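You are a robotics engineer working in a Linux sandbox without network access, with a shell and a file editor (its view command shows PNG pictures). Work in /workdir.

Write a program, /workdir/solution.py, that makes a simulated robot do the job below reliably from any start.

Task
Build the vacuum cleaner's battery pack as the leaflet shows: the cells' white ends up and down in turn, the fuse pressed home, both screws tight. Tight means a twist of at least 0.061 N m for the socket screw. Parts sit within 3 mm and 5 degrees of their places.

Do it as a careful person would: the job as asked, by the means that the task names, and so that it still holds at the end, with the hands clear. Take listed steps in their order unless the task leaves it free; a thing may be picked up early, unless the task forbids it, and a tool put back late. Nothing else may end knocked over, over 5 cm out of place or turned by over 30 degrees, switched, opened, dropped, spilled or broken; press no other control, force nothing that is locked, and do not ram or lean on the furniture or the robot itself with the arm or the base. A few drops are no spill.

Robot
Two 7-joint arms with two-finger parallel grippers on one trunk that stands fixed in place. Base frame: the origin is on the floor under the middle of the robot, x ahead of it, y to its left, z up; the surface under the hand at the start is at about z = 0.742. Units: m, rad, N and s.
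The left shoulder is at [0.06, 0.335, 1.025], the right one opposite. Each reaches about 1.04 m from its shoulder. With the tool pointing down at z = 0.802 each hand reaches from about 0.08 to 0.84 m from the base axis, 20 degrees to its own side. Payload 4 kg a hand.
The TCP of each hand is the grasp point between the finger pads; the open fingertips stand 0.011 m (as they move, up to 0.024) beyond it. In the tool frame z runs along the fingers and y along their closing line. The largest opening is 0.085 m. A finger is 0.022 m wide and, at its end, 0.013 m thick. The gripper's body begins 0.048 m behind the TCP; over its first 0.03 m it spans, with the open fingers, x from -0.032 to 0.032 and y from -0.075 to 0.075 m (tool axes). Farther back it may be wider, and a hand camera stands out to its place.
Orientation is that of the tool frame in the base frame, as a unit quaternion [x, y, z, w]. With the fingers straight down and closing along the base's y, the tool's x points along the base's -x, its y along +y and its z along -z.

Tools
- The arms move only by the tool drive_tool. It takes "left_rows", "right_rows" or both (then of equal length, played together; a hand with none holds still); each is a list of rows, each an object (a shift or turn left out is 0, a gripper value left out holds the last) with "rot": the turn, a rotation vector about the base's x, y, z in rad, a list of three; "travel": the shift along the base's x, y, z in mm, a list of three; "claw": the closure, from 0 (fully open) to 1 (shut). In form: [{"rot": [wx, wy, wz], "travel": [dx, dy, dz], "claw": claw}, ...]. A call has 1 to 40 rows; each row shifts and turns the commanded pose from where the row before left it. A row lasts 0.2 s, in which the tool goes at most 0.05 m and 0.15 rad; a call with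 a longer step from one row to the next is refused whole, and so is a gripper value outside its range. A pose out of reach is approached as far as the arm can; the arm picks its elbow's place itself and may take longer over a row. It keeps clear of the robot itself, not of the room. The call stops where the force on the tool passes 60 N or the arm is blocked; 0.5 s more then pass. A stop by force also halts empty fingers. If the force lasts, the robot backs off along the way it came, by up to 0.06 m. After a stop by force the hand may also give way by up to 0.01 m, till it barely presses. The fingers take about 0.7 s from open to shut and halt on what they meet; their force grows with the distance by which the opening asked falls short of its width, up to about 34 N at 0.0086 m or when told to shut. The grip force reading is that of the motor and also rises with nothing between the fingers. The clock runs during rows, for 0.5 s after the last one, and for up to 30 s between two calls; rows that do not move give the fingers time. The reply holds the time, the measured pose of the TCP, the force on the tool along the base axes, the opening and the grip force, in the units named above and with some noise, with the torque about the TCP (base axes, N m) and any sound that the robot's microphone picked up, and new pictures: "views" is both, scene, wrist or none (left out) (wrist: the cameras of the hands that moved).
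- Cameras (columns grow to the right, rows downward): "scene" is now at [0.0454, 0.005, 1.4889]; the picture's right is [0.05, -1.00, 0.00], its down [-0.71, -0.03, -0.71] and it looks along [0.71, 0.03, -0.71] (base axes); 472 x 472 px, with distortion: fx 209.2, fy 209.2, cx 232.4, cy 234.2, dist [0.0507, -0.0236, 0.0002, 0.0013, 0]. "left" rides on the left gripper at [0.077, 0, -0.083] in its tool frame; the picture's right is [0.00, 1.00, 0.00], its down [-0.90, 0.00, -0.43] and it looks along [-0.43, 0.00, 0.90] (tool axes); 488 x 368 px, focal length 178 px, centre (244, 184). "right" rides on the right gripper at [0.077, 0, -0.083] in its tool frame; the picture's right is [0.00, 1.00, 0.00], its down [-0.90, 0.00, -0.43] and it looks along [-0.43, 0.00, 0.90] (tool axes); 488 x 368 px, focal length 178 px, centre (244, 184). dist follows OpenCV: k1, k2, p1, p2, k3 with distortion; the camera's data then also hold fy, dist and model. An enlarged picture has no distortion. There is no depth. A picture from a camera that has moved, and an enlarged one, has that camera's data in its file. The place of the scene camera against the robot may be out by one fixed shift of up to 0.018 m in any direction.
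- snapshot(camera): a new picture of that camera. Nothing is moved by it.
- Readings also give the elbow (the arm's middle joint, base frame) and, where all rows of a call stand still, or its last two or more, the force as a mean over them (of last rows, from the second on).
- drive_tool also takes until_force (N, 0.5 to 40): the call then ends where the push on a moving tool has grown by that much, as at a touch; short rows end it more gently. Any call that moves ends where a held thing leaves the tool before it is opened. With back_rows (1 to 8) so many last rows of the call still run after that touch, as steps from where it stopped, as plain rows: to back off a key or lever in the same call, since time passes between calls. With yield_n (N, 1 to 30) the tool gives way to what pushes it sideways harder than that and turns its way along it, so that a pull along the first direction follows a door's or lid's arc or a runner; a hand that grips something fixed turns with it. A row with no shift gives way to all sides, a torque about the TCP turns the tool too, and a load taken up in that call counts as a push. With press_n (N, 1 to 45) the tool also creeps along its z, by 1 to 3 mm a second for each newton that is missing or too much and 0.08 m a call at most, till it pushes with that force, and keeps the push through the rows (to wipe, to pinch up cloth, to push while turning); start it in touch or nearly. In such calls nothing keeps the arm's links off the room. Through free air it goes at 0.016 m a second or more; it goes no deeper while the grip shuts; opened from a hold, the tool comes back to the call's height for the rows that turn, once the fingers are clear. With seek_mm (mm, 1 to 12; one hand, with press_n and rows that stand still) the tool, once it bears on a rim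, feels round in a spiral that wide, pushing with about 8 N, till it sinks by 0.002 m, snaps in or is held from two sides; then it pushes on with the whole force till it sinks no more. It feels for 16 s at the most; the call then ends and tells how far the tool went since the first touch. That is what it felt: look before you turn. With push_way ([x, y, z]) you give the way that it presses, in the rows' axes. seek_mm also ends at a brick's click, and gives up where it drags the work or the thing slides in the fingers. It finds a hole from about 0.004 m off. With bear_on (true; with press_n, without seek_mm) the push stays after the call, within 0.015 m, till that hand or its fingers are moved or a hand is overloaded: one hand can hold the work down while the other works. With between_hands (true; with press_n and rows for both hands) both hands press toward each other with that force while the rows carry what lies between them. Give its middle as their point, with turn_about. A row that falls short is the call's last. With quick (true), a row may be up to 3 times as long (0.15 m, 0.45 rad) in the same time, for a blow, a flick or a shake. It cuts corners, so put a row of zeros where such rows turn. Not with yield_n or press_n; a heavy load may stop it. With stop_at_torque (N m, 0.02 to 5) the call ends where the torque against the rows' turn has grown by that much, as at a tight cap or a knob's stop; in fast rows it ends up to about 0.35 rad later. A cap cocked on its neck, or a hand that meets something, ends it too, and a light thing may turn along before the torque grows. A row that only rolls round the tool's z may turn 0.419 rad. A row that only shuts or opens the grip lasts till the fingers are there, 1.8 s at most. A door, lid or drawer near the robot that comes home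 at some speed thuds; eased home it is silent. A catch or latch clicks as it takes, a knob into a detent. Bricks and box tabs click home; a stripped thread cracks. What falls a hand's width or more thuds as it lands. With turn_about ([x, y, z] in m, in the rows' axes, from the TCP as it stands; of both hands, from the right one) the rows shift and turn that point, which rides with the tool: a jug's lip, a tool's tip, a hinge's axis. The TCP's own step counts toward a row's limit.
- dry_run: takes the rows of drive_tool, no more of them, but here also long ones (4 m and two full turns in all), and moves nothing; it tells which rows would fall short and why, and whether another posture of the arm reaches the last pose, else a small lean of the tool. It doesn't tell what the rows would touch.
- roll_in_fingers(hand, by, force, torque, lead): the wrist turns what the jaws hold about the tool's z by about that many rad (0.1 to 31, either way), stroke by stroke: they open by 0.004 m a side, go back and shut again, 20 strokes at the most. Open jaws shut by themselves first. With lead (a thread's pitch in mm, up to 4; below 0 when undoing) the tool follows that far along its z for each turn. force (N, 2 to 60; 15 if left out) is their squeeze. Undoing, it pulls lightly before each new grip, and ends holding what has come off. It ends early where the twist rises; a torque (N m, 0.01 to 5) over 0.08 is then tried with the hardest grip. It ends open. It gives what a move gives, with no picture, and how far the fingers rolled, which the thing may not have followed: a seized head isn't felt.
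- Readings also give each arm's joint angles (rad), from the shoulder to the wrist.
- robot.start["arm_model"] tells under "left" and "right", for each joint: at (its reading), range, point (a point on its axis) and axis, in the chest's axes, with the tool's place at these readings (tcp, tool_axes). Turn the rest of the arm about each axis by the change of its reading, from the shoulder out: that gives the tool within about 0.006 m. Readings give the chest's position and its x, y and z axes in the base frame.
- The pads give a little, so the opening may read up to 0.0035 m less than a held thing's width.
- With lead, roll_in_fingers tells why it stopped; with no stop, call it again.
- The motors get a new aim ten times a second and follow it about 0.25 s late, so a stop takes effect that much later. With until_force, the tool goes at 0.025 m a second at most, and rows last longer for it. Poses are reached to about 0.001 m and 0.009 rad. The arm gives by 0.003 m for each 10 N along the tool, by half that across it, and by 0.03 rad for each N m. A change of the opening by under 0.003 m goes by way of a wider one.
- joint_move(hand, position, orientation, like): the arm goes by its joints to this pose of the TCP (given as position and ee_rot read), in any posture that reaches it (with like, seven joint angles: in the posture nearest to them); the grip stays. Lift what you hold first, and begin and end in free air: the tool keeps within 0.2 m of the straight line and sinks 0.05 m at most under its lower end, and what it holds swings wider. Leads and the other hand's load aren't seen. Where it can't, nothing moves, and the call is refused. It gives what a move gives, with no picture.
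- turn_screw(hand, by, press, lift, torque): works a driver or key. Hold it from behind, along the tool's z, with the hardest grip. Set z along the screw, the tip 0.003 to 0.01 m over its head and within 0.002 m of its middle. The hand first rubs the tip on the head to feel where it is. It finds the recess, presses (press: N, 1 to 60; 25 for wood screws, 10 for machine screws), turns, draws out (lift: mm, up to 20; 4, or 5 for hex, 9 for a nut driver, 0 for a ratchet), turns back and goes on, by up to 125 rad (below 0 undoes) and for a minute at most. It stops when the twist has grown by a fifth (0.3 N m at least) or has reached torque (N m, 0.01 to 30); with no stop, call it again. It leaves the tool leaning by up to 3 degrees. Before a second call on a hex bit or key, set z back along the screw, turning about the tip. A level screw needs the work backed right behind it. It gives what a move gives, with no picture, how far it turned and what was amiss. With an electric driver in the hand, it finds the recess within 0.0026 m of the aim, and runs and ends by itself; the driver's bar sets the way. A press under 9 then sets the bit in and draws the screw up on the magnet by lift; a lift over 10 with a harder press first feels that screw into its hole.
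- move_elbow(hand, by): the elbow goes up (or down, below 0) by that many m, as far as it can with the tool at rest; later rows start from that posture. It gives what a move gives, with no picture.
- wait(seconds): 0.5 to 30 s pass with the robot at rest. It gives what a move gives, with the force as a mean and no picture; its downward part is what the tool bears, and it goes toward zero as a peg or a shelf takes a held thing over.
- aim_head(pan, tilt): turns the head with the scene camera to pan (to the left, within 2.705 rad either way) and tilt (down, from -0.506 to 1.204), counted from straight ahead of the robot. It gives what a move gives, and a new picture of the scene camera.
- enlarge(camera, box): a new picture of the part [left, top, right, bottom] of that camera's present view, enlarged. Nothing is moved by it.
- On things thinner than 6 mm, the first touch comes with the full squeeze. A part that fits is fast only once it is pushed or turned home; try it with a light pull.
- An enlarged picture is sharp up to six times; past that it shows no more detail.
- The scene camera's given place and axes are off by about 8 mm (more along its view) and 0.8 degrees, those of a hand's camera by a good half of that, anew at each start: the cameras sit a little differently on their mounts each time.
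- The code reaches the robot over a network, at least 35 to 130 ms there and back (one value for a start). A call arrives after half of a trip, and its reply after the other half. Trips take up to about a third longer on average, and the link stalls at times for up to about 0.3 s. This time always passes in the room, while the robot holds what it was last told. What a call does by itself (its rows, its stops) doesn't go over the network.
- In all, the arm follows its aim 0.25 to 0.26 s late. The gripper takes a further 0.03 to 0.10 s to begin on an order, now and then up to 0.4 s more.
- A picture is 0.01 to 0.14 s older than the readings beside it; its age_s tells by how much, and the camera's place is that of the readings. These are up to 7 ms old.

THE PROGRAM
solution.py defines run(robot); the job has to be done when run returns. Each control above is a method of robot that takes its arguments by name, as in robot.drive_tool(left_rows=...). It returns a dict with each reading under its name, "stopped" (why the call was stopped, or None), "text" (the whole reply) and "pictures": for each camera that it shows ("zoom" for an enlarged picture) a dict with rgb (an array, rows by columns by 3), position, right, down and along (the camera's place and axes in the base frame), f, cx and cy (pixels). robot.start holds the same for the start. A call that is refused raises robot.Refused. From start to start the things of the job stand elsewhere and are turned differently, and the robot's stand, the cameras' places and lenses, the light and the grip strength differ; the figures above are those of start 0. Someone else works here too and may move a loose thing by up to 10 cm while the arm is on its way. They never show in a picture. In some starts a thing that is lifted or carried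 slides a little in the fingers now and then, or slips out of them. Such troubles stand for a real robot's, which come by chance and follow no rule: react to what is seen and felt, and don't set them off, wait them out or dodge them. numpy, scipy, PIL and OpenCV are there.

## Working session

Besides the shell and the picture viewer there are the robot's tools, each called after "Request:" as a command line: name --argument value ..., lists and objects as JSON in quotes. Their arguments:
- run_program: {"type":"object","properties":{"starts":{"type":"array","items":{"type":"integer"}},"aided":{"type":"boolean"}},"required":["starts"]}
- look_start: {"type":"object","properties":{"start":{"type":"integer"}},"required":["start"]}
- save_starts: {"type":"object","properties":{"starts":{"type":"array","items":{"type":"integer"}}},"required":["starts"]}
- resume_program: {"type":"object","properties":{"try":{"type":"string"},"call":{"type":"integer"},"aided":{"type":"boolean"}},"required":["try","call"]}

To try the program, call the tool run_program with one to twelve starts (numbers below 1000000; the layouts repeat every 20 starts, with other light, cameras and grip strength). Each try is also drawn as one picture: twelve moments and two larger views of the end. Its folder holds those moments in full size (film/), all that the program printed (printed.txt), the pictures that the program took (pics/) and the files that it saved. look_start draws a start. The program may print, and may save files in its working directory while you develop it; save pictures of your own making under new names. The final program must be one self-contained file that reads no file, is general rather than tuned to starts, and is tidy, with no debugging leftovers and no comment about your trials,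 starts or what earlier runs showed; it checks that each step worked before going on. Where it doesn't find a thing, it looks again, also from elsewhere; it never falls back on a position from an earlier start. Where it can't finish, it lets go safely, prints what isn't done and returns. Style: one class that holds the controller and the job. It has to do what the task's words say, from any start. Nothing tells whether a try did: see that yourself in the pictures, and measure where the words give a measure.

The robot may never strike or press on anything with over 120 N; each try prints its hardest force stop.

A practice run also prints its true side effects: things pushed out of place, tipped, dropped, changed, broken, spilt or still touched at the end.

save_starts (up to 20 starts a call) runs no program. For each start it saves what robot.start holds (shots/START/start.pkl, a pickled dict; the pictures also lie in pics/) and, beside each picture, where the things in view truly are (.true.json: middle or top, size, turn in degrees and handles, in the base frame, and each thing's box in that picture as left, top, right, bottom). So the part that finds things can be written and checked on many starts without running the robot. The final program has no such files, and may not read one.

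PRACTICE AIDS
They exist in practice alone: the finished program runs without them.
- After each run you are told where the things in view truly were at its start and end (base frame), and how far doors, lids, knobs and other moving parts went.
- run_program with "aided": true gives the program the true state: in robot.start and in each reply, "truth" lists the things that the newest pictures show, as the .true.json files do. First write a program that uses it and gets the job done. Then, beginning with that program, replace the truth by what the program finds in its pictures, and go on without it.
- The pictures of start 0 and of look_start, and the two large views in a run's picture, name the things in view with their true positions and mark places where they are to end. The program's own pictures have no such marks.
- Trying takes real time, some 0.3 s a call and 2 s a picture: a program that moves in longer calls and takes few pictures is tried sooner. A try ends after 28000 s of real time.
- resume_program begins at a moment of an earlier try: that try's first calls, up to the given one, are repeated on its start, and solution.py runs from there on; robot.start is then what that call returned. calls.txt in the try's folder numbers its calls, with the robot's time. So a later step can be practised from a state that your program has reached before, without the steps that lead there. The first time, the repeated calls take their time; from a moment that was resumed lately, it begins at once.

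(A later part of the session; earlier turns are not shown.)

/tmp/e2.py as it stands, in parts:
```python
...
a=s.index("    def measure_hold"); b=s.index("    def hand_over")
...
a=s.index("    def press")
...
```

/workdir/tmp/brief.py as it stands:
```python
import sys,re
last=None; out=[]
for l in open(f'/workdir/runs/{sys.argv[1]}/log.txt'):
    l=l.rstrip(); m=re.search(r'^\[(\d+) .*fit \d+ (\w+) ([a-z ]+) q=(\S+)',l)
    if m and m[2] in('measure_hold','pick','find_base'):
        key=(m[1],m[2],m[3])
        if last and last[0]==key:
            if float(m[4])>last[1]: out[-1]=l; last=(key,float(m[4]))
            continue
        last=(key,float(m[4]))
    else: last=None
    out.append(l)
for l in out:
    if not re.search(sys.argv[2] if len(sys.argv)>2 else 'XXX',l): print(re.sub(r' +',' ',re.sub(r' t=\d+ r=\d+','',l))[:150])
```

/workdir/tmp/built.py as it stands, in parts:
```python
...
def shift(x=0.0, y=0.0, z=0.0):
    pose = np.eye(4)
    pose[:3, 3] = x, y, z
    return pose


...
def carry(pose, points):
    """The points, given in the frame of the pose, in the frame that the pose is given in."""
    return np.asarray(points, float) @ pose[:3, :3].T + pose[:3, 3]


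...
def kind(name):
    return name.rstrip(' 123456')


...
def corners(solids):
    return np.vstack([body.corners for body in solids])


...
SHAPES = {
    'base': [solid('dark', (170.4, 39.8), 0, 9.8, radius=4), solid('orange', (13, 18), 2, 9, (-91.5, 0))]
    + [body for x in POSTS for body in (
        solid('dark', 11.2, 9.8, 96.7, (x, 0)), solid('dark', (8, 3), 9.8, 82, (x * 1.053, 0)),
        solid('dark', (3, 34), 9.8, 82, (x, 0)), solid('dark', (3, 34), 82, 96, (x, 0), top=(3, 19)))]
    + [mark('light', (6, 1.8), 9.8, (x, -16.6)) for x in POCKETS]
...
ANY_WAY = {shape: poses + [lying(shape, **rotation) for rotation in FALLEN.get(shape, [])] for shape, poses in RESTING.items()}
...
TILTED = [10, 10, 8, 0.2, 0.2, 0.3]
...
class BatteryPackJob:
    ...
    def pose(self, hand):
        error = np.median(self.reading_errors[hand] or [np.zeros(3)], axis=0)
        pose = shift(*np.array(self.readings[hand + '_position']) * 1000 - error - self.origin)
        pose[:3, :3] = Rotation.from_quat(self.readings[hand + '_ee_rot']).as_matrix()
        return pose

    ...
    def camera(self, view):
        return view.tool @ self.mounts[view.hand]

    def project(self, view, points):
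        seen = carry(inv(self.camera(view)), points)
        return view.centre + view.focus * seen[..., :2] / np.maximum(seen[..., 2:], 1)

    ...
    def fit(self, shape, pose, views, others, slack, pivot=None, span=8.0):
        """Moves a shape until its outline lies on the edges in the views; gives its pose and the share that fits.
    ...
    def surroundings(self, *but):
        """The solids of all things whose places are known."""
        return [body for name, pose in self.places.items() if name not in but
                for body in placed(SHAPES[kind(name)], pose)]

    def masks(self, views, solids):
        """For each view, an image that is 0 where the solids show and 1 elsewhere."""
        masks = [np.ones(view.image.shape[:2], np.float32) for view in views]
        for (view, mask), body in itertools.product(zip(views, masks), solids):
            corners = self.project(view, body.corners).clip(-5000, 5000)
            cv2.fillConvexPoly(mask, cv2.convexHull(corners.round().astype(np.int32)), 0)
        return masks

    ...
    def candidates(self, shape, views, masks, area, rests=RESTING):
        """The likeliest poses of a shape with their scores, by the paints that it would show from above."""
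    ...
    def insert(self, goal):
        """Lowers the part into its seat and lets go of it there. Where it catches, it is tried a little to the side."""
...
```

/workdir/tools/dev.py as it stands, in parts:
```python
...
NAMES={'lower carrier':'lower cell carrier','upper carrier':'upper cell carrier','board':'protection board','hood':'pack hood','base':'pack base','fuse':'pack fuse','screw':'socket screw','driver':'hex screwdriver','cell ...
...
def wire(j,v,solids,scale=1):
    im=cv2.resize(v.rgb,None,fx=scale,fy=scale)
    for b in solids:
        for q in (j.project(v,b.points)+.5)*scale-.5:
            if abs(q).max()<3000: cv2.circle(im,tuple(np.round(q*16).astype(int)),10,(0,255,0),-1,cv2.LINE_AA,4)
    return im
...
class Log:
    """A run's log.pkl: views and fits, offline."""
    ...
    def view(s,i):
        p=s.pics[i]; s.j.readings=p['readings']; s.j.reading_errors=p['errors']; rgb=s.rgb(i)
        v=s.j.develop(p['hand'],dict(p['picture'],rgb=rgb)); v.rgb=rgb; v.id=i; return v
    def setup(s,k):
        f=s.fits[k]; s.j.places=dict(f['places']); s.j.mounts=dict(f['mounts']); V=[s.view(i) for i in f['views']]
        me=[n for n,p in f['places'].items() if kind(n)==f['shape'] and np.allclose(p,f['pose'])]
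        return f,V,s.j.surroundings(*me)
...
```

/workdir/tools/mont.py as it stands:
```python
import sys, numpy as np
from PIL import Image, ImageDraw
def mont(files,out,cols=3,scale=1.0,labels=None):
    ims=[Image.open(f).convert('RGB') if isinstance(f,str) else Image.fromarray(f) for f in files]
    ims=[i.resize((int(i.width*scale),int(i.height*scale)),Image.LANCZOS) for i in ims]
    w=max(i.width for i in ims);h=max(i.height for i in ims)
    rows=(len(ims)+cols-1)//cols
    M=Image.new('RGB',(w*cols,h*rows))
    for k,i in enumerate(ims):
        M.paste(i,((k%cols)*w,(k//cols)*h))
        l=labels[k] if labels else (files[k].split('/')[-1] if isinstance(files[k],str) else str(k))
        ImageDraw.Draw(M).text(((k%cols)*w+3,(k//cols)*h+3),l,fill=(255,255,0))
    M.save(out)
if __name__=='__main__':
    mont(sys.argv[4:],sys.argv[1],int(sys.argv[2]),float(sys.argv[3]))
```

```bash
cd /workdir; ls -la data 2>&1 | head -3; ls -la runs/016_start0 runs/017_start4; du -sh runs; df -h /workdir | tail -1; cat tmp/stats.py; python tmp/stats.py 023_start25 023_start32 021_start11 021_start3 021_start6 021_start9 019_start0 019_start6 019_start8 019_start14
```

```text
ls: cannot access 'data': No such file or directory
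runs/016_start0:
total 17588
drwxr-xr-x  2 agent agent     4096 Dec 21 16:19 .
drwxr-xr-x 79 agent agent     4096 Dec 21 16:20 ..
-rw-r--r--  1 agent agent     1074 Jan  1  1970 calls.txt
-rw-r--r--  1 agent agent  1041948 Jan  1  1970 film.png
-rw-r--r--  1 agent agent 16936267 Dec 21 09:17 log.pkl
-rw-r--r--  1 agent agent        0 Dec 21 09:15 printed.txt
-rw-r--r--  1 agent agent    13340 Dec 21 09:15 solution.py

runs/017_start4:
total 17560
drwxr-xr-x  2 agent agent     4096 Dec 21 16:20 .
drwxr-xr-x 79 agent agent     4096 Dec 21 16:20 ..
-rw-r--r--  1 agent agent     1032 Jan  1  1970 calls.txt
-rw-r--r--  1 agent agent  1014580 Jan  1  1970 film.png
-rw-r--r--  1 agent agent 16935729 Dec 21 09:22 log.pkl
-rw-r--r--  1 agent agent        0 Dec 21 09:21 printed.txt
-rw-r--r--  1 agent agent    13340 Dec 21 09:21 solution.py
925M	runs
/dev/vda        252G  2.4G   79G   3% /
import sys,glob,re,collections,numpy as np
P=collections.defaultdict(list); Q=collections.defaultdict(list)
for f in sorted(sum([glob.glob(f'/workdir/runs/{a}*/log.txt') for a in sys.argv[1:]],[])):
    step=None; last=None
    for l in open(f):
        m=re.search(r'STEP (\w+) ([a-z ]+)',l)
        if m: step=m[2].strip()
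        m=re.search(r'\]   press (\S+)',l)
        if m: P[step].append(float(m[1]))
        m=re.search(r'^\[(\d+) .*fit \d+ (\w+) ([a-z ]+) q=(\S+)',l)
        if m:
            key=(m[2],m[3])
            if last==(m[1],key) and m[2]!='check_pack': Q[key][-1]=max(Q[key][-1],float(m[4]))
            else: Q[key].append(float(m[4]))
            last=(m[1],key)
for k,v in P.items(): print('press',k,v)
for k,v in sorted(Q.items()): print(k,len(v),'low',sorted(v)[:6],'median',round(np.median(v),2))
press lower carrier [0.09, 0.11, -0.01, 0.21, 0.16, 0.32]
press upper carrier [-0.1, -0.7, -0.33, -0.23, -0.18, 0.2]
press board [-0.33, 0.06, -0.76, -0.55, -0.35, 0.04]
press fuse [-0.32, -0.35, -0.22, -0.55, -1.14, -0.22]
press hood [0.51, 0.72, 0.61, 0.45, 0.33, 0.71]
('aim', 'screw') 32 low [0.72, 0.77, 0.78, 0.78, 0.78, 0.78] median 0.84
('check_pack', 'board') 10 low [0.85, 0.85, 0.85, 0.86, 0.86, 0.87] median 0.86
('check_pack', 'cell') 189 low [0.62, 0.63, 0.63, 0.63, 0.64, 0.65] median 0.87
('check_pack', 'fuse') 9 low [0.81, 0.88, 0.9, 0.96, 0.98, 0.98] median 0.98
('check_pack', 'hood') 9 low [0.85, 0.87, 0.89, 0.9, 0.9, 0.91] median 0.9
('check_pack', 'lower carrier') 6 low [0.6, 0.66, 0.73, 0.76, 0.76, 0.77] median 0.74
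('check_pack', 'screw') 51 low [0.0, 0.0, 0.0, 0.0, 0.0, 0.09] median 0.84
('check_pack', 'upper carrier') 9 low [0.73, 0.9, 0.92, 0.92, 0.92, 0.92] median 0.92
('find_base', 'base') 6 low [0.77, 0.78, 0.79, 0.79, 0.81, 0.82] median 0.79
('find_base', 'jig') 10 low [0.78, 0.79, 0.8, 0.82, 0.82, 0.83] median 0.82
('measure_hold', 'board') 11 low [0.82, 0.86, 0.87, 0.89, 0.9, 0.9] median 0.9
('measure_hold', 'cell') 108 low [0.62, 0.66, 0.66, 0.67, 0.67, 0.67] median 0.85
('measure_hold', 'driver') 150 low [0.6, 0.61, 0.61, 0.62, 0.62, 0.62] median 0.7
('measure_hold', 'fuse') 22 low [0.39, 0.4, 0.41, 0.44, 0.72, 0.73] median 0.83
('measure_hold', 'hood') 9 low [0.84, 0.87, 0.88, 0.88, 0.9, 0.9] median 0.9
('measure_hold', 'lower carrier') 9 low [0.61, 0.61, 0.65, 0.67, 0.68, 0.68] median 0.68
('measure_hold', 'screw') 19 low [0.55, 0.58, 0.6, 0.62, 0.63, 0.67] median 0.76
('measure_hold', 'upper carrier') 11 low [0.76, 0.8, 0.81, 0.82, 0.83, 0.84] median 0.84
('pick', 'board') 10 low [0.76, 0.78, 0.8, 0.88, 0.9, 0.92] median 0.91
('pick', 'cell') 55 low [0.52, 0.61, 0.62, 0.62, 0.63, 0.65] median 0.75
('pick', 'driver') 18 low [0.47, 0.51, 0.6, 0.62, 0.63, 0.67] median 0.69
('pick', 'fuse') 14 low [0.05, 0.87, 0.92, 0.92, 0.94, 0.95] median 0.96
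('pick', 'hood') 13 low [0.83, 0.85, 0.88, 0.9, 0.91, 0.93] median 0.93
('pick', 'lower carrier') 9 low [0.73, 0.74, 0.77, 0.78, 0.79, 0.83] median 0.79
('pick', 'screw') 19 low [0.0, 0.77, 0.78, 0.81, 0.82, 0.82] median 0.85
('pick', 'upper carrier') 9 low [0.74, 0.77, 0.8, 0.84, 0.85, 0.88] median 0.85
```

```bash
cd /workdir; grep -n -B6 -A14 "not where it was" runs/023_start32/log.txt | cut -c1-170; grep -n -B5 -A6 "not where it was" runs/021_start11/log.txt | cut -c1-170; grep -h "find board\|find hood" runs/019*/log.txt runs/021*/log.txt runs/022*/log.txt runs/023*/log.txt | grep err | cut -c1-150
```

```text
189-[548 t=912 r=1276]   feel insert False [-0.2 -0.2  1. ] [1.7, -0.7, 2.4]
190-[549 t=914 r=1280]   over -2.05 [-0.3, -0.2, 5.0]
191-[555 t=918 r=1291]   fit 85 check_pack screw q=0.85 d [-0.6  0.1 -0.2] [ 0.  -0.1  0.1] err [-0.4 -0.5 -0.3] foot 0.1 tilt 0.2/0
192-[555 t=918 r=1291] STEP install screw 2
193-[555 t=918 r=1293]   plan screw 2 8.39 right 1 right 1 ()
194-[559 t=928 r=1301]   fit 86 pick screw q=0.00 d [0. 0. 0.] [-0. -0. -0.] err [-0.3 -0.3  0.5] foot -0.0 tilt 0.0/0
195:[559 t=928 r=1301] SETBACK the screw 2 is not where it was
196-[559 t=928 r=1301] RECOVER ('screw 2', 'right', 1)
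197-[569 t=940 r=1314]   fit 87 check_pack screw q=0.91 d [ 0.4 -0.   0.1] [-0.  -0.1 -0.1] err [-0.  -0.6 -0.2] foot 0.2 tilt 0.2/0
198-[576 t=956 r=1329]   find screw 2 [0.9, 0.9, 0.89, 0.89] [381.5  47.9  -0. ] err [-0.5 -1.1  0.5] foot -0.0 tilt 0.0/0
199-[576 t=956 r=1329] STEP install screw 2
200-[576 t=956 r=1331]   plan screw 2 9.95 right 0 right 0 ()
201-[581 t=978 r=1346]   fit 88 pick screw q=0.78 d [-0.6  0.4 -0. ] [ 0.  -0.   0.1] err [-1.1 -0.7  0.5] foot -0.0 tilt 0.0/0
202-[589 t=985 r=1353]   grip screw 2 right 7.8 [-0.1, -1.5, 2.4]
203-[595 t=998 r=1370]   fit 89 measure_hold screw q=0.85 d [-0.2  0.3  0.2] [-0.7 -2.2 -0. ] err [-0.1 -0.4 -0.1] foot 0.2 tilt 2.5/2
204-[602 t=1007 r=1383]   feel insert True [-0.5  0.2  1.5] [0.4, -0.5, 0.1]
205-[603 t=1008 r=1389]   over -1.67 [-0.3, -0.3, 1.6]
206-[609 t=1014 r=1403]   fit 90 check_pack screw q=0.85 d [ 0.5  0.1 -0. ] [-0. -0. -0.] err [-0.5 -0.4 -0.2] foot 0.2 tilt 0.1/0
207-[609 t=1014 r=1403]   fit 91 check_pack screw q=0.92 d [-0.9  0.5 -0.3] [ 0. -0.  0.] err [-1.  -0.2 -0.6] foot -0.1 tilt 0.3/0
208-[609 t=1014 r=1403] STEP tighten screw 1
209-[609 t=1014 r=1404]   plan driver 1.54 right 4 right 4 ()
194-[456 t=725 r=980]   plan fuse 212.57 right 26 right 26 ('hood',)
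195-[456 t=725 r=981]   plan fuse 10.61 left 56 left 56 ()
196-[456 t=725 r=981] ASIDE fuse
197-[456 t=725 r=982]   plan fuse 10.61 left 56 left 56 ()
198-[460 t=739 r=993]   fit 106 pick fuse q=0.05 d [ 1.9 -1.  -0. ] [-0.   0.  -0.1] err [ 10.2 -83.7   0.5] foot 0.1 tilt 90.0/90
199:[460 t=739 r=993] SETBACK the fuse is not where it was
200-[460 t=739 r=993] RECOVER ('fuse', 'left', 56)
201-[470 t=754 r=1009]   fit 107 check_pack board q=0.85 d [-0.1  0.2 -0.1] [ 0.2 -0.1 -0. ] err [0.2 1.  0.1] foot 0.2 tilt 0.2/0
202-[477 t=769 r=1024]   find fuse [0.85, 0.89, 0.53, 0.54] [453.8 243.1   2.5] err [0.3 0.5 0.5] foot 0.1 tilt 90.0/90
203-[477 t=769 r=1024] STEP install fuse
204-[477 t=769 r=1025]   plan fuse 49.54 left 2 right 59 ()
205-[481 t=780 r=1035]   fit 108 pick fuse q=0.98 d [ 0.2 -0.4  0. ] [ 0.   0.  -0.5] err [0.4 0.1 0.5] foot 0.1 tilt 90.0/90
[27 t=67 r=121]   find hood [0.89, 0.93, 0.27, 0.27] [745.  303.9  -0. ] err [-0.   0.9 -0.5] foot -0.0 tilt 0.1/0
[33 t=90 r=182]   find board [0.56, 0.56, 0.56, 0.44] [611.6 341.5   8.9] err [ 0.1 -0.  -0.4] foot 0.9 tilt 8.1/9
[39 t=101 r=200]   find board [0.55, 0.55, 0.55, 0.43] [611.4 341.5   8.7] err [-0.1  0.  -0.6] foot 0.7 tilt 8.1/9
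[62 t=156 r=273]   find board [0.55, 0.55, 0.55, 0.43] [611.6 341.4   8.9] err [ 0.1 -0.1 -0.4] foot 0.7 tilt 8.3/9
[68 t=166 r=288]   find board [0.57, 0.57, 0.51, 0.42] [611.5 341.4   9. ] err [ 0.1 -0.  -0.2] foot 0.5 tilt 8.7/9
[74 t=176 r=302]   find board [0.59, 0.59, 0.58, 0.42] [611.5 341.6   8.1] err [-0.   0.1 -1.1] foot -0.5 tilt 8.8/9
[27 t=66 r=122]   find hood [0.95, 0.96, 0.31, 0.28] [720.3 255.   -0. ] err [ 0.2 -0.  -0.5] foot -0.0 tilt 0.0/0
[34 t=88 r=175]   find board [0.93, 0.93, 0.95, 0.95] [620.6  50.   -0. ] err [-0.4 -0.  -0.2] foot -0.0 tilt 0.0/0
[598 t=880 r=1403]   find hood [0.95, 0.95, 0.27, 0.25] [719.1 253.4   0. ] err [ 0.1  0.3 -0.5] foot -0.0 tilt 0.0/0
[27 t=66 r=115]   find hood [0.89, 0.88, 0.93, 0.93] [624.9 386.3  -0. ] err [-0.1 -0.7 -0.5] foot -0.0 tilt 0.0/0
[33 t=90 r=171]   find board [0.55, 0.55, 0.56, 0.56] [386.7 382.4   9.2] err [0.7 0.4 0.4] foot 1.6 tilt 0.0/179
[39 t=100 r=191]   find board [0.56, 0.56, 0.56, 0.56] [386.7 382.3   9.2] err [0.7 0.3 0.4] foot 1.6 tilt 0.0/179
[62 t=155 r=266]   find board [0.56, 0.56, 0.56, 0.56] [386.7 382.4   9.2] err [0.7 0.4 0.4] foot 1.6 tilt 0.0/179
[68 t=166 r=282]   find board [0.57, 0.57, 0.4, 0.4] [386.6 382.5   9.2] err [0.6 0.5 0.4] foot 1.6 tilt 0.0/179
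[74 t=176 r=297]   find board [0.57, 0.58, 0.4, 0.4] [386.7 382.3   9.2] err [0.7 0.3 0.4] foot 1.6 tilt 0.0/179
[97 t=227 r=367]   find board [0.56, 0.56, 0.56, 0.56] [386.7 382.4   9.2] err [0.7 0.4 0.4] foot 1.6 tilt 0.0/179
[103 t=238 r=382]   find board [0.56, 0.56, 0.4, 0.4] [386.6 382.4   9.2] err [0.6 0.4 0.4] foot 1.6 tilt 0.0/179
[109 t=248 r=398]   find board [0.58, 0.58, 0.4, 0.4] [386.4 382.2   9.2] err [0.4 0.2 0.4] foot 1.6 tilt 0.0/179
[27 t=65 r=123]   find hood [0.98, 0.98, 0.98, 0.98] [643.  308.6   0. ] err [ 0.  -0.4 -0.5] foot -0.0 tilt 0.0/0
[33 t=88 r=180]   find board [0.88, 0.88, 0.87, 0.87] [501.5 287.5  -0. ] err [ 0.5 -0.5 -0.2] foot -0.0 tilt 0.0/0
[29 t=70 r=98]   find hood [0.96, 0.96, 0.96, 0.96] [550.9 411.    0. ] err [-0.1  0.  -0.5] foot -0.0 tilt 0.0/0
[35 t=96 r=156]   find board [0.92, 0.91, 0.92, 0.92] [325.3 399.   13. ] err [ 0.3  0.  -0.2] foot -0.0 tilt 0.0/0
[27 t=64 r=97]   find hood [0.89, 0.89, 0.9, 0.9] [558.7 436.   -0. ] err [-0.3 -1.  -0.5] foot -0.0 tilt 0.0/0
[33 t=90 r=155]   find board [0.91, 0.91, 0.9, 0.9] [381.5 285.1   0. ] err [-0.5 -0.9 -0.2] foot -0.1 tilt 0.0/0
[27 t=63 r=92]   find hood [0.91, 0.9, 0.94, 0.94] [624.4 386.4  -0. ] err [-0.6 -0.6 -0.5] foot -0.0 tilt 0.0/0
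[33 t=89 r=148]   find board [0.94, 0.94, 0.94, 0.94] [386.4 382.1   9.2] err [0.4 0.1 0.4] foot 1.6 tilt 0.0/179
[27 t=61 r=96]   find hood [0.31, 0.35, 0.23, 0.21] [473.  104.3   0. ] err [  5.  -31.7  -0.5] foot -0.0 tilt 0.0/0
[33 t=70 r=113]   find hood [0.31, 0.34, 0.22, 0.2] [472.7 105.9   0. ] err [  4.7 -30.1  -0.5] foot -0.0 tilt 0.0/0
[56 t=116 r=179]   find hood [0.32, 0.32, 0.21, 0.21] [474.   98.6  -0. ] err [  6.  -37.4  -0.5] foot -0.0 tilt 0.0/0
[63 t=133 r=203]   find hood [0.97, 0.98, 0.28, 0.29] [467.9 136.   -0. ] err [-0.1  0.  -0.5] foot -0.0 tilt 0.0/0
[69 t=160 r=260]   find board [0.92, 0.92, 0.91, 0.91] [698.7 355.3   0. ] err [-0.3  0.3 -0.2] foot -0.0 tilt 0.0/0
[29 t=77 r=120]   find hood [0.95, 0.95, 0.95, 0.95] [550.8 411.    0. ] err [-0.2 -0.  -0.5] foot -0.0 tilt 0.0/0
[35 t=105 r=187]   find board [0.93, 0.93, 0.93, 0.93] [325.2 399.   13. ] err [ 0.2 -0.  -0.2] foot -0.0 tilt 0.0/0
[27 t=70 r=110]   find hood [0.89, 0.89, 0.9, 0.9] [558.6 435.8   0. ] err [-0.4 -1.2 -0.5] foot 0.0 tilt 0.0/0
[33 t=98 r=178]   find board [0.9, 0.9, 0.89, 0.89] [381.4 285.2   0. ] err [-0.6 -0.8 -0.2] foot -0.0 tilt 0.0/0
[27 t=71 r=114]   find hood [0.92, 0.9, 0.94, 0.93] [624.7 386.3  -0. ] err [-0.3 -0.7 -0.5] foot -0.0 tilt 0.0/0
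[33 t=98 r=181]   find board [0.93, 0.93, 0.93, 0.93] [386.7 382.2   9.2] err [0.7 0.2 0.4] foot 1.6 tilt 0.0/179
[27 t=67 r=113]   find hood [0.97, 0.97, 0.97, 0.97] [643.  308.6   0. ] err [ 0.  -0.4 -0.5] foot -0.0 tilt 0.0/0
[33 t=95 r=182]   find board [0.94, 0.94, 0.94, 0.94] [501.6 287.3  -0. ] err [ 0.6 -0.7 -0.2] foot -0.0 tilt 0.0/0
[62 t=173 r=359]   find hood [0.94, 0.93, 0.28, 0.28] [660.1 268.8   0. ] err [ 0.1 -0.2 -0.5] foot -0.0 tilt 0.0/0
[27 t=68 r=108]   find hood [0.96, 0.96, 0.96, 0.96] [722.7 201.8   0. ] err [-0.2  0.8 -0.5] foot -0.0 tilt 0.1/0
[33 t=96 r=179]   find board [0.99, 0.98, 0.98, 0.98] [639.2 174.3  -0. ] err [ 0.2  0.3 -0.2] foot -0.1 tilt 0.0/0
[353 t=638 r=865]   find hood [0.96, 0.96, 0.33, 0.31] [709.6 165.2   0. ] err [-0.4  0.2 -0.5] foot -0.0 tilt 0.0/0
[27 t=67 r=106]   find hood [0.93, 0.96, 0.93, 0.96] [524.8 221.8   0. ] err [-0.2 -0.3 -0.5] foot -0.0 tilt 0.0/0
[33 t=96 r=180]   find board [0.87, 0.88, 0.85, 0.85] [403.6 183.1   0. ] err [-0.4  0.1 -0.2] foot -0.0 tilt 0.0/0
[27 t=70 r=115]   find hood [0.94, 0.96, 0.94, 0.96] [566.7 328.9   0. ] err [-0.2 -0.1 -0.5] foot -0.0 tilt 0.0/0
[34 t=99 r=187]   find board [0.95, 0.95, 0.95, 0.95] [673.3  26.4  -0. ] err [ 0.3 -0.6 -0.2] foot -0.1 tilt 0.0/0
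[27 t=70 r=116]   find hood [0.91, 0.91, 0.92, 0.92] [543.1 303.6   0. ] err [ 0.1  0.6 -0.5] foot -0.0 tilt 0.0/0
[33 t=100 r=191]   find board [0.91, 0.91, 0.92, 0.92] [384.7 378.7  -0. ] err [ 0.7  0.7 -0.2] foot -0.1 tilt 0.0/0
[438 t=810 r=1039]   find hood [0.32, 0.28, 0.2, 0.2] [540.6 395.6 -17.2] err [ 8.7 14.5 -5.8] foot -20.7 tilt 3.7/90
[438 t=810 r=1045]   find hood [0.59, 0.53, 0.29, 0.32] [535.9 401.6  67.8] err [ 4.9 13.4 -9.3] foot -28.3 tilt 7.8/90
[458 t=856 r=1088]   find hood [0.59, 0.53, 0.32, 0.2] [534.1 408.5  59. ] err [  4.2  23.2 -18.2] foot -37.1 tilt 6.0/90
```

```bash
cd /workdir; mkdir -p data; for n in 0 1 2 3 5 7 8 9; do ln -sf ../runs/016_start$n/log.pkl data/$n.pkl; done; for n in 4 6 10 11 12 13 14 15 16 17 18 19; do ln -sf ../runs/017_start$n/log.pkl data/$n.pkl; done; ls tmp/*.pkl; for r in runs/019* runs/021* runs/023*; do python tmp/brief.py $(basename $r) | grep "measure_hold fuse" | sed "s/^/$(basename $r) /"; done; python - <<'E'
import sys; sys.path.insert(0,'/workdir/tools')
from dev import *
g=Log('023_start32'); f,V,O=g.setup(86)
print(f['pose'][:3,3], g.j.camera(V[0])[:3,3], V[0].tool[:3,3], g.j.project(V[0],f['pose'][:3,3]), f['places']['base'][:3,3])
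ims=[V[0].rgb, wire(g.j,V[0],O+V[0].hands)]
g2=Log('021_start11'); 
mont(ims,'/workdir/tmp/a.png',2,1,['a','b'])
E
```

```text
tmp/he8.pkl
tmp/log.pkl
tmp/mounts.pkl
tmp/truth.pkl
tmp/worlds.pkl
019_start0 [530] fit 59 measure_hold fuse q=0.97 d [ 0.5 -0.1 -0.5] [0.3 0.2 0. ] err [-0.7 0.1 0.8] foot 1.5 tilt 47.6/48
019_start0 [548] fit 60 measure_hold fuse q=0.72 d [0.9 0.1 0.1] [ 0.2 -1.4 -0.2] err [-0.5 0.8 0.3] foot 0.2 tilt 1.8/1
019_start14 [466] fit 66 measure_hold fuse q=0.95 d [ 0.2 0.1 -0.4] [0.4 0.5 0.2] err [-1. -0.7 0.5] foot 1.9 tilt 44.6/45
019_start14 [482] fit 67 measure_hold fuse q=0.83 d [ 1.1 -0.1 0.2] [-0. -0.9 0.4] err [0. 0. 0.2] foot 0.2 tilt 0.6/1
019_start14 [525] fit 69 measure_hold fuse q=0.40 d [ 0.6 0.1 -0.1] [ 0.4 -1.1 0. ] err [ 0. 0.8 -0.2] foot -0.2 tilt 1.5/1
019_start14 [538] fit 73 measure_hold fuse q=0.39 d [ 0.1 0.1 -0.1] [ 0.3 -0.5 -0.2] err [ 0.4 -0.1 0. ] foot 0.1 tilt 0.8/1
019_start8 [474] fit 62 measure_hold fuse q=0.98 d [ 0.4 0.2 -0.3] [-0.5 0. 0.2] err [ 0.1 -0.3 0.8] foot 2.2 tilt 45.2/45
019_start8 [487] fit 63 measure_hold fuse q=0.92 d [ 0.3 -0.1 -0. ] [-0.6 -0.7 0.5] err [ 0.6 0.1 -0.4] foot 0.7 tilt 0.7/0
019_start8 [529] fit 65 measure_hold fuse q=0.41 d [-0. 0.1 -0.2] [ 0.1 -1.3 1. ] err [ 0.3 -0.4 -0.3] foot -0.3 tilt 1.5/0
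019_start8 [542] fit 71 measure_hold fuse q=0.44 d [ 0.1 -0.1 7.7] [ 0.6 -0.2 0.1] err [ 0.6 -0. -0.6] foot 0.5 tilt 1.0/2
021_start11 [499] fit 109 measure_hold fuse q=0.81 d [ 2.1 -0.1 -0. ] [ 0. -3.4 0.1] err [ 0.1 0.2 -0.1] foot 1.3 tilt 44.0/47
021_start11 [516] fit 116 measure_hold fuse q=0.91 d [ 0.3 0. -0.4] [ 1. -1.1 -0.9] err [0.2 0.1 0.3] foot 0.3 tilt 1.3/2
021_start3 [447] fit 71 measure_hold fuse q=0.78 d [-0.2 0.2 -5.6] [ 0.2 1.2 -0.1] err [-0.3 -1.2 0.6] foot 2.2 tilt 46.4/45
021_start3 [462] fit 77 measure_hold fuse q=0.85 d [1.2 0.1 0.5] [-0.3 -1.2 0.4] err [ 0.2 -0.5 0.7] foot 0.7 tilt 0.8/1
021_start6 [493] fit 105 measure_hold fuse q=0.83 d [-0.1 0. 4.9] [0.6 3.7 0.2] err [-0.3 0. 0.5] foot 2.3 tilt 48.6/45
021_start6 [511] fit 110 measure_hold fuse q=0.89 d [-0. 0.2 -0.6] [-0.7 -1.7 0.6] err [-0.3 -0.1 -0.1] foot 0.9 tilt 1.6/3
021_start9 [544] fit 90 measure_hold fuse q=0.73 d [ 1. -0.2 5.3] [0.5 2. 0.1] err [0. 0.3 0.2] foot 1.8 tilt 47.2/45
021_start9 [560] fit 95 measure_hold fuse q=0.89 d [ 0.2 0.2 -0.2] [ 0. -0.9 0. ] err [-0.7 -0. 0.1] foot -0.1 tilt 4.1/2
023_start21 [280] fit 30 measure_hold fuse q=0.89 d [ 0.8 -0.1 -0.7] [-0.4 2.5 -0.3] err [-0.6 -0.6 0.4] foot 2.1 tilt 47.6/45
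023_start21 [294] fit 31 measure_hold fuse q=0.65 d [ 0.8 0.1 -0.8] [ 0.2 -1.7 -0.9] err [-0.4 0.1 0.6] foot 0.6 tilt 1.7/2
023_start21 [301] fit 38 measure_hold fuse q=0.91 d [ 0.5 0. -1.1] [-0.7 3. 0.2] err [-0.3 -0.1 1.9] foot 3.7 tilt 46.6/45
023_start25 [451] fit 68 measure_hold fuse q=0.79 d [5.2 0.1 0.3] [-0.2 -0.1 0.3] err [ 0.5 0.1 -0.5] foot 1.9 tilt 44.9/45
023_start25 [466] fit 71 measure_hold fuse q=0.91 d [ 1.2 0.2 -0.9] [-0. -0.6 -1.2] err [-0.5 -0.4 -0. ] foot 0.1 tilt 0.4/0
023_start32 [456] fit 65 measure_hold fuse q=0.88 d [ 0.7 0.1 -0.9] [-0.2 1.9 0. ] err [-0.7 -0.7 0.5] foot 2.1 tilt 46.9/45
023_start32 [471] fit 67 measure_hold fuse q=0.75 d [ 0.8 -0.4 -6.5] [ 0.3 -1. 1.4] err [-0.8 -0.3 -0.2] foot -0.2 tilt 1.2/2
[381.7   48.68  -0.02] [454.43  48.7  140.65] [380.84  48.45  59.72] [243.11 138.91] [444.64  54.78   0.07]
```

View /workdir/tmp/a.png

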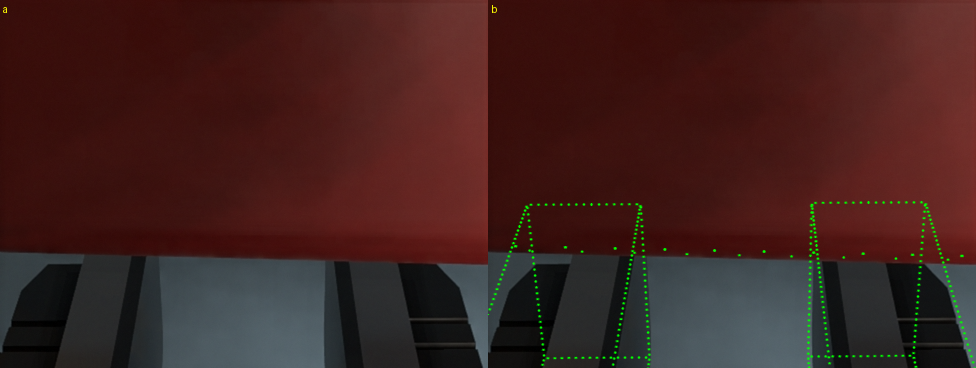

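```bash
cd /workdir; cp -r src /tmp/src_v4; cp -r src exp/src_v4
cat tools/sub.py; cat > tmp/w1.py <<'E'
import sys; sys.path.insert(0,'/workdir/tools')
from dev import *
def versus(shape,pose,truth):
    c=carry(pose,corners(SHAPES[shape])); l=corners(SHAPES[shape]); m=carry(pose,(l.min(0)+l.max(0))/2)
    T=[x for x in truth if x['name']==NAMES.get(shape)]
    if not T: return ''
    x=min(T,key=lambda x:norm(np.array(x['centre'])*1000-[0,0,742]-m))
    return f"err {m-(np.array(x['centre'])*1000-[0,0,742])} foot {c[:,2].min():.1f}/{x['foot_top_z'][0]*1000-742:.0f} top {c[:,2].max():.1f}/{x['foot_top_z'][1]*1000-742:.0f} tilt {np.degrees(np.arccos(np.clip(pose[2,2],-1,1))):.1f}/{x['tilt']}"
CASES=[('023_start36',4,'lower carrier'),('023_start36',5,'lower carrier'),('023_start36',28,'upper carrier'),('023_start36',39,'hood'),('023_start36',41,'hood'),('023_start36',51,'screw 1'),('023_start36',53,'screw 1'),('023_start36',69,'driver'),('023_start21',4,'lower carrier'),('023_start21',15,'cell 1')]
if __name__=='__main__':
    g=Log('023_start21')
    for k,f in enumerate(g.fits):
        if f['who']=='pick' and f['shape'] in('screw','driver'): print(k,f['shape'],f['views'],round(f['q'],2))
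    for run,k,name in CASES:
        g=Log(run); f,_,_=g.setup(k); V=[g.view(f['views'][0]-i) for i in (2,1)]; j=g.j; shape=kind(name)
        area=f['pose'][:2,3]+[[-170,-170],[170,170]]; others=j.surroundings(name)
        t=time.time(); print(run,k,name,[x for x in f['truth'] if x['name']==NAMES[shape]][0])
        for rest in ANY_WAY[shape]:
            for rise in (0,14,35):
                C=j.candidates(shape,V,j.masks(V,[b for b in others if b.corners[:,2].max()>rise+3]),area,{shape:[shift(z=rise)@rest]})
                P,q=j.fit(shape,C[0][1],V,others,TILTED)
                print('  ',rest[2,:3],rise,f'score {C[0][0]:.2f} {C[1][0]:.2f} q {q:.2f}',versus(shape,P,f['truth']))
        print(time.time()-t)
E
timeout 500 python tmp/w1.py
```

```text
def sub(f,a,b,n=1):
    f='/workdir/'+f; s=open(f).read(); assert s.count(a)==n,(f,a,s.count(a)); open(f,'w').write(s.replace(a,b))
44 screw [63] 0.94
46 screw [68] 0.76
55 screw [73] 0.81
59 driver [78] 0.7
60 driver [78] 0.7
61 driver [78] 0.77
64 driver [93] 0.9
99 driver [112] 0.91
117 driver [121] 0.1
118 driver [121] 0.1
119 driver [121] 0.08
023_start36 4 lower carrier {'name': 'lower cell carrier', 'centre': [0.44, 0.388, 0.755], 'size': [0.13, 0.025, 0.013], 'yaw': -7.0, 'tilt': 2, 'foot_top_z': [0.746, 0.764]}
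   [0. 0. 1.] 0 score 0.26 0.22 q 0.23 err [ 59.15  24.37 -10.49] foot -5.7/4 top 10.7/22 tilt 3.2/2
   [0. 0. 1.] 14 score 0.25 0.22 q 0.25 err [59.21 27.13  6.83] foot -2.9/4 top 42.5/22 tilt 16.6/2
   [0. 0. 1.] 35 score 0.22 0.17 q 0.29 err [56.69 18.66 34.67] foot 35.2/4 top 60.1/22 tilt 5.2/2
   [ 0.  0. -1.] 0 score 0.30 0.22 q 0.92 err [ 0.61  0.66 -0.83] foot 3.0/4 top 21.4/22 tilt 172.3/2
   [ 0.  0. -1.] 14 score 0.26 0.21 q 0.93 err [ 0.62  0.8  -0.71] foot 2.7/4 top 21.9/22 tilt 170.9/2
   [ 0.  0. -1.] 35 score 0.21 0.18 q 0.41 err [ 5.79 -5.21 35.98] foot 39.5/4 top 58.5/22 tilt 175.6/2
   [0. 1. 0.] 0 score 0.23 0.22 q 0.42 err [-131.14  102.9     6.84] foot 2.3/4 top 37.3/22 tilt 65.0/2
   [0. 1. 0.] 14 score 0.22 0.22 q 0.44 err [-130.91   98.39    9.37] foot 3.4/4 top 41.3/22 tilt 71.2/2
   [0. 1. 0.] 35 score 0.21 0.21 q 0.41 err [-124.14  100.83   20.45] foot 17.5/4 top 49.4/22 tilt 102.3/2
17.564881086349487
023_start36 5 lower carrier {'name': 'lower cell carrier', 'centre': [0.44, 0.388, 0.755], 'size': [0.13, 0.025, 0.013], 'yaw': -7.0, 'tilt': 2, 'foot_top_z': [0.746, 0.764]}
   [0. 0. 1.] 0 score 0.26 0.22 q 0.24 err [58.92 23.91 -5.8 ] foot -6.8/4 top 21.1/22 tilt 7.3/2
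   [0. 0. 1.] 14 score 0.25 0.22 q 0.25 err [59.19 26.77  3.95] foot -5.2/4 top 39.1/22 tilt 19.6/2
   [0. 0. 1.] 35 score 0.23 0.17 q 0.29 err [55.93 19.   35.06] foot 35.9/4 top 60.2/22 tilt 4.9/2
   [ 0.  0. -1.] 0 score 0.30 0.25 q 0.90 err [ 0.37  1.   -0.6 ] foot 2.7/4 top 22.1/22 tilt 171.1/2
   [ 0.  0. -1.] 14 score 0.25 0.24 q 0.91 err [ 0.39  1.02 -0.54] foot 3.1/4 top 21.8/22 tilt 172.2/2
   [ 0.  0. -1.] 35 score 0.22 0.20 q 0.42 err [-131.8   100.44   17.25] foot 18.6/4 top 42.0/22 tilt 170.8/2
   [0. 1. 0.] 0 score 0.19 0.18 q 0.47 err [-137.3    97.52    3.31] foot -7.6/4 top 40.2/22 tilt 82.0/2
   [0. 1. 0.] 14 score 0.20 0.19 q 0.38 err [-131.77   97.66    9.89] foot 5.1/4 top 40.7/22 tilt 100.2/2
   [0. 1. 0.] 35 score 0.20 0.20 q 0.47 err [-122.58   99.98   24.81] foot 12.2/4 top 63.4/22 tilt 73.6/2
18.080105304718018
023_start36 28 upper carrier {'name': 'upper cell carrier', 'centre': [0.403, 0.223, 0.757], 'size': [0.13, 0.025, 0.017], 'yaw': -68.0, 'tilt': 10, 'foot_top_z': [0.742, 0.771]}
   [0. 0. 1.] 0 score 0.26 0.23 q 0.93 err [ 0.02  0.44 -2.35] foot 0.7/0 top 22.8/29 tilt 4.6/10
   [0. 0. 1.] 14 score 0.43 0.39 q 0.94 err [ 0.02  0.43 -2.21] foot 0.7/0 top 23.0/29 tilt 4.8/10
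   [0. 0. 1.] 35 score 0.29 0.28 q 0.26 err [-4.9  -1.37 -2.64] foot -2.6/0 top 23.3/29 tilt 13.0/10
   [ 0.   -0.48 -0.88] 0 score 0.32 0.31 q 0.22 err [-116.06  -77.04  -32.09] foot -27.3/0 top -1.2/29 tilt 148.4/10
   [ 0.   -0.48 -0.88] 14 score 0.40 0.39 q 0.35 err [-0.15  1.29 -3.32] foot -2.2/0 top 31.6/29 tilt 154.0/10
   [ 0.   -0.48 -0.88] 35 score 0.26 0.25 q 0.30 err [ 4.26 -0.72 11.98] foot 6.5/0 top 51.9/29 tilt 131.8/10
   [ 0. -1.  0.] 0 score 0.37 0.36 q 0.15 err [-104.1   -79.76  -18.84] foot -17.9/0 top 10.4/29 tilt 91.9/10
   [ 0. -1.  0.] 14 score 0.31 0.29 q 0.39 err [ -96.34 -107.7     5.21] foot -3.6/0 top 41.2/29 tilt 64.8/10
   [ 0. -1.  0.] 35 score 0.24 0.21 q 0.37 err [ -96.25 -112.48    8.79] foot 5.2/0 top 39.5/29 tilt 64.7/10
   [ 0.    0.48 -0.88] 0 score 0.31 0.31 q 0.25 err [-109.84  -78.61  -25.91] foot -22.8/0 top 6.6/29 tilt 146.6/10
   [ 0.    0.48 -0.88] 14 score 0.40 0.39 q 0.35 err [-0.14  1.34 -3.12] foot -1.8/0 top 31.5/29 tilt 154.1/10
   [ 0.    0.48 -0.88] 35 score 0.26 0.25 q 0.29 err [ 4.25 -0.81 12.02] foot 6.6/0 top 51.9/29 tilt 131.7/10
   [0. 1. 0.] 0 score 0.38 0.37 q 0.20 err [-100.56  -79.19  -23.84] foot -25.1/0 top 6.1/29 tilt 79.0/10
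   [0. 1. 0.] 14 score 0.30 0.30 q 0.34 err [-101.26  -73.74  -11.03] foot -14.8/0 top 19.5/29 tilt 61.3/10
   [0. 1. 0.] 35 score 0.23 0.20 q 0.44 err [ -84.16 -104.39   26.  ] foot 17.0/0 top 61.9/29 tilt 62.7/10
59.774842262268066
023_start36 39 hood {'name': 'pack hood', 'centre': [0.534, 0.383, 0.775], 'size': [0.17, 0.04, 0.089], 'yaw': -4.0, 'tilt': 90, 'foot_top_z': [0.741, 0.809]}
   [0. 0. 1.] 0 score 0.21 0.20 q 0.29 err [ 2.03 14.6  -8.37] foot -31.4/-1 top 80.3/67 tilt 9.3/90
   [0. 0. 1.] 14 score 0.20 0.20 q 0.20 err [ 54.34 -57.09  23.95] foot 8.9/-1 top 104.9/67 tilt 2.5/90
   [0. 0. 1.] 35 score 0.18 0.18 q 0.17 err [ 50.76 -60.04  40.79] foot 24.0/-1 top 123.4/67 tilt 5.1/90
   [ 0.  0. -1.] 0 score 0.21 0.20 q 0.57 err [  2.06  15.81 -13.19] foot -35.8/-1 top 75.8/67 tilt 171.1/90
   [ 0.  0. -1.] 14 score 0.20 0.20 q 0.15 err [ 55.26 -56.19  24.18] foot 11.5/-1 top 102.9/67 tilt 178.9/90
   [ 0.  0. -1.] 35 score 0.19 0.18 q 0.26 err [-39.37 -54.24  42.46] foot 27.8/-1 top 123.3/67 tilt 177.4/90
   [0. 1. 0.] 0 score 0.23 0.23 q 0.50 err [ 45.12  38.25 -25.8 ] foot -31.1/-1 top 45.6/67 tilt 93.2/90
   [0. 1. 0.] 14 score 0.32 0.32 q 0.59 err [ 0.19 -0.2  -1.6 ] foot -1.2/-1 top 63.9/67 tilt 89.8/90
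   [0. 1. 0.] 35 score 0.34 0.34 q 0.59 err [ 0.2  -0.21 -1.56] foot -1.1/-1 top 64.0/67 tilt 89.8/90
29.04990839958191
023_start36 41 hood {'name': 'pack hood', 'centre': [0.534, 0.383, 0.775], 'size': [0.17, 0.04, 0.089], 'yaw': -4.0, 'tilt': 90, 'foot_top_z': [0.741, 0.809]}
   [0. 0. 1.] 0 score 0.23 0.23 q 0.34 err [12.48 28.08  0.69] foot -18.6/-1 top 85.7/67 tilt 5.8/90
   [0. 0. 1.] 14 score 0.20 0.19 q 0.28 err [16.66 18.99 12.27] foot -12.6/-1 top 102.8/67 tilt 10.2/90
   [0. 0. 1.] 35 score 0.17 0.16 q 0.19 err [-36.23 -20.11  37.68] foot 24.8/-1 top 116.5/67 tilt 1.0/90
   [ 0.  0. -1.] 0 score 0.23 0.23 q 0.54 err [  6.84  24.55 -11.83] foot -32.8/-1 top 75.4/67 tilt 172.9/90
   [ 0.  0. -1.] 14 score 0.20 0.19 q 0.28 err [14.73 19.77  5.14] foot -19.6/-1 top 96.3/67 tilt 170.0/90
   [ 0.  0. -1.] 35 score 0.17 0.16 q 0.14 err [-31.25  27.05  47.37] foot 33.1/-1 top 127.7/67 tilt 177.6/90
   [0. 1. 0.] 0 score 0.24 0.24 q 0.36 err [ 42.66  34.87 -16.07] foot -23.9/-1 top 58.3/67 tilt 101.9/90
   [0. 1. 0.] 14 score 0.46 0.45 q 0.98 err [ 0.1  -0.3  -0.31] foot -0.0/-1 top 65.4/67 tilt 90.2/90
   [0. 1. 0.] 35 score 0.42 0.42 q 0.98 err [ 0.1  -0.3  -0.28] foot 0.0/-1 top 65.4/67 tilt 90.2/90
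26.385449171066284
023_start36 51 screw 1 {'name': 'socket screw', 'centre': [0.51, 0.074, 0.752], 'size': [0.008, 0.008, 0.021], 'yaw': 139.0, 'tilt': 0, 'foot_top_z': [0.742, 0.763]}
   [0. 0. 1.] 0 score 0.35 0.22 q 0.66 err [ 7.01 -1.9   3.08] foot -4.7/-3 top 17.1/10 tilt 9.7/83
   [0. 0. 1.] 14 score 0.29 0.25 q 0.67 err [ 3.6   1.31 12.46] foot 4.7/-3 top 26.7/10 tilt 14.8/83
   [0. 0. 1.] 35 score 0.19 0.17 q 0.63 err [-14.12 157.96  41.48] foot 40.7/0 top 62.7/21 tilt 14.5/0
   [-0.99  0.    0.13] 0 score 0.43 0.40 q 0.88 err [0.96 0.22 0.48] foot -0.4/-3 top 9.1/10 tilt 82.0/83
   [-0.99  0.    0.13] 14 score 0.33 0.31 q 0.45 err [-37.54  78.07   7.34] foot 3.3/-3 top 18.9/10 tilt 62.3/83
   [-0.99  0.    0.13] 35 score 0.23 0.22 q 0.45 err [-35.81  76.56  29.33] foot 24.5/-3 top 41.6/10 tilt 56.7/83
   [ 0.  0. -1.] 0 score 0.43 0.31 q 0.82 err [ 6.55 -2.12 10.83] foot 2.8/-3 top 24.6/10 tilt 170.4/83
   [ 0.  0. -1.] 14 score 0.35 0.23 q 0.77 err [ 5.13 -0.44 14.42] foot 6.3/-3 top 28.2/10 tilt 167.4/83
   [ 0.  0. -1.] 35 score 0.22 0.19 q 0.46 err [-29.42  70.95  39.71] foot 31.9/-3 top 53.4/10 tilt 174.9/83
3.938833475112915
023_start36 53 screw 1 {'name': 'socket screw', 'centre': [0.51, 0.074, 0.752], 'size': [0.008, 0.008, 0.021], 'yaw': 139.0, 'tilt': 0, 'foot_top_z': [0.742, 0.763]}
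   [0. 0. 1.] 0 score 0.40 0.22 q 0.70 err [ 6.51 -1.58  7.24] foot -0.6/-3 top 21.3/10 tilt 9.6/83
   [0. 0. 1.] 14 score 0.26 0.24 q 0.57 err [ 6.5  -1.15 14.68] foot 6.9/-3 top 28.9/10 tilt 15.3/83
   [0. 0. 1.] 35 score 0.18 0.18 q 0.36 err [ -2.19 134.23  33.78] foot 33.0/0 top 54.9/21 tilt 13.3/0
   [-0.99  0.    0.13] 0 score 0.43 0.40 q 0.89 err [ 0.66  0.   -0.81] foot -1.5/-3 top 7.7/10 tilt 82.7/83
   [-0.99  0.    0.13] 14 score 0.32 0.31 q 0.48 err [-38.35  77.3    2.63] foot 1.0/-3 top 12.0/10 tilt 77.7/83
   [-0.99  0.    0.13] 35 score 0.22 0.21 q 0.45 err [-34.49  74.85  28.16] foot 23.9/-3 top 40.0/10 tilt 60.5/83
   [ 0.  0. -1.] 0 score 0.47 0.27 q 0.74 err [ 6.1  -2.55  7.2 ] foot -0.8/-3 top 21.0/10 tilt 172.0/83
   [ 0.  0. -1.] 14 score 0.35 0.24 q 0.82 err [ 5.83  0.1  15.35] foot 7.3/-3 top 29.1/10 tilt 170.7/83
   [ 0.  0. -1.] 35 score 0.20 0.17 q 0.54 err [-27.89  69.44  38.3 ] foot 30.3/-3 top 52.1/10 tilt 171.8/83
2.924839735031128
023_start36 69 driver {'name': 'hex screwdriver', 'centre': [0.516, -0.01, 0.754], 'size': [0.025, 0.025, 0.145], 'yaw': -138.0, 'tilt': 90, 'foot_top_z': [0.737, 0.77]}
   [0. 0. 1.] 0 score 0.15 0.09 q 0.13 err [40.15 -7.05 73.22] foot 12.7/-5 top 158.0/28 tilt 3.5/90
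   [0. 0. 1.] 14 score 0.10 0.08 q 0.20 err [ 39.51 -11.81  83.64] foot 23.1/-5 top 168.3/28 tilt 1.1/90
   [0. 0. 1.] 35 score 0.07 0.06 q 0.26 err [-17.97  63.91  90.44] foot 30.3/-5 top 175.2/28 tilt 7.2/90
   [-1.  0.  0.] 0 score 0.43 0.30 q 0.80 err [-0.11 -0.22 -1.19] foot -0.8/-5 top 22.6/28 tilt 89.8/90
   [-1.  0.  0.] 14 score 0.38 0.34 q 0.79 err [-0.08 -0.23 -1.11] foot -0.8/-5 top 22.6/28 tilt 89.9/90
   [-1.  0.  0.] 35 score 0.24 0.24 q 0.34 err [-2.39  1.78 10.15] foot 0.9/-5 top 51.7/28 tilt 74.4/90
15.067807912826538
023_start21 4 lower carrier {'name': 'lower cell carrier', 'centre': [0.603, 0.246, 0.752], 'size': [0.13, 0.025, 0.013], 'yaw': 45.0, 'tilt': 0, 'foot_top_z': [0.746, 0.759]}
   [0. 0. 1.] 0 score 0.33 0.33 q 0.37 err [ 41.99 -59.44   9.43] foot -0.8/4 top 39.7/17 tilt 12.3/0
   [0. 0. 1.] 14 score 0.36 0.33 q 0.40 err [ 35.75 -75.29  -5.61] foot -9.6/4 top 18.3/17 tilt 9.0/0
   [0. 0. 1.] 35 score 0.30 0.27 q 0.37 err [ 39.57 -73.23  15.59] foot 14.1/4 top 37.1/17 tilt 9.8/0
   [ 0.  0. -1.] 0 score 0.44 0.24 q 0.98 err [ 0.3  -0.36  0.71] foot 2.2/4 top 19.3/17 tilt 177.3/0
   [ 0.  0. -1.] 14 score 0.37 0.19 q 0.98 err [ 0.28 -0.42  0.81] foot 2.1/4 top 19.6/17 tilt 177.3/0
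   [ 0.  0. -1.] 35 score 0.25 0.14 q 0.98 err [ 0.14 -0.41  0.96] foot 2.2/4 top 19.7/17 tilt 177.3/0
   [0. 1. 0.] 0 score 0.20 0.20 q 0.33 err [ -7.26   8.62 -10.96] foot -19.5/4 top 17.6/17 tilt 100.7/0
   [0. 1. 0.] 14 score 0.17 0.17 q 0.84 err [ 0.5  -0.22  0.97] foot -4.3/4 top 26.2/17 tilt 122.2/0
   [0. 1. 0.] 35 score 0.17 0.17 q 0.36 err [25.88  3.28 59.41] foot 54.7/4 top 84.1/17 tilt 97.0/0
20.468566179275513
023_start21 15 cell 1 {'name': 'pack cell', 'centre': [0.626, -0.135, 0.751], 'size': [0.018, 0.018, 0.065], 'yaw': 12.0, 'tilt': 90, 'foot_top_z': [0.739, 0.763]}
   [-1.  0.  0.] 0 score 0.49 0.41 q 0.94 err [-0.9   0.54 -1.2 ] foot -1.2/-3 top 16.8/21 tilt 90.3/90
   [-1.  0.  0.] 14 score 0.40 0.34 q 0.87 err [-0.04  0.81 -0.85] foot -1.2/-3 top 17.6/21 tilt 90.9/90
   [-1.  0.  0.] 35 score 0.27 0.24 q 0.92 err [-1.77  2.34  4.17] foot 0.9/-3 top 25.4/21 tilt 96.0/90
   [-1.  0.  0.] 0 score 0.52 0.42 q 0.94 err [-0.22  0.64 -1.18] foot -1.4/-3 top 17.0/21 tilt 89.5/90
   [-1.  0.  0.] 14 score 0.43 0.36 q 0.93 err [-1.72  0.38 -0.92] foot -1.5/-3 top 17.6/21 tilt 91.2/90
   [-1.  0.  0.] 35 score 0.29 0.26 q 0.48 err [ 1.21 -2.39  9.95] foot -0.4/-3 top 38.3/21 tilt 109.8/90
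   [0. 0. 1.] 0 score 0.14 0.13 q 0.58 err [31.95 50.01 21.77] foot 1.4/3 top 68.1/24 tilt 7.3/90
   [0. 0. 1.] 14 score 0.16 0.13 q 0.48 err [41.64  5.14 25.23] foot 4.5/4 top 71.9/22 tilt 13.2/90
   [0. 0. 1.] 35 score 0.30 0.15 q 0.44 err [44.92 22.19 54.42] foot 33.8/4 top 101.0/22 tilt 11.5/90
   [ 0.  0. -1.] 0 score 0.28 0.20 q 0.73 err [-7.43 22.92 17.07] foot -7.5/-3 top 59.6/21 tilt 170.6/90
   [ 0.  0. -1.] 14 score 0.30 0.13 q 0.68 err [-9.75 20.37 31.5 ] foot 6.9/-3 top 74.1/21 tilt 168.3/90
   [ 0.  0. -1.] 35 score 0.36 0.26 q 0.40 err [26.66 18.76 56.06] foot 35.5/4 top 102.6/22 tilt 170.1/90
10.758150815963745
```

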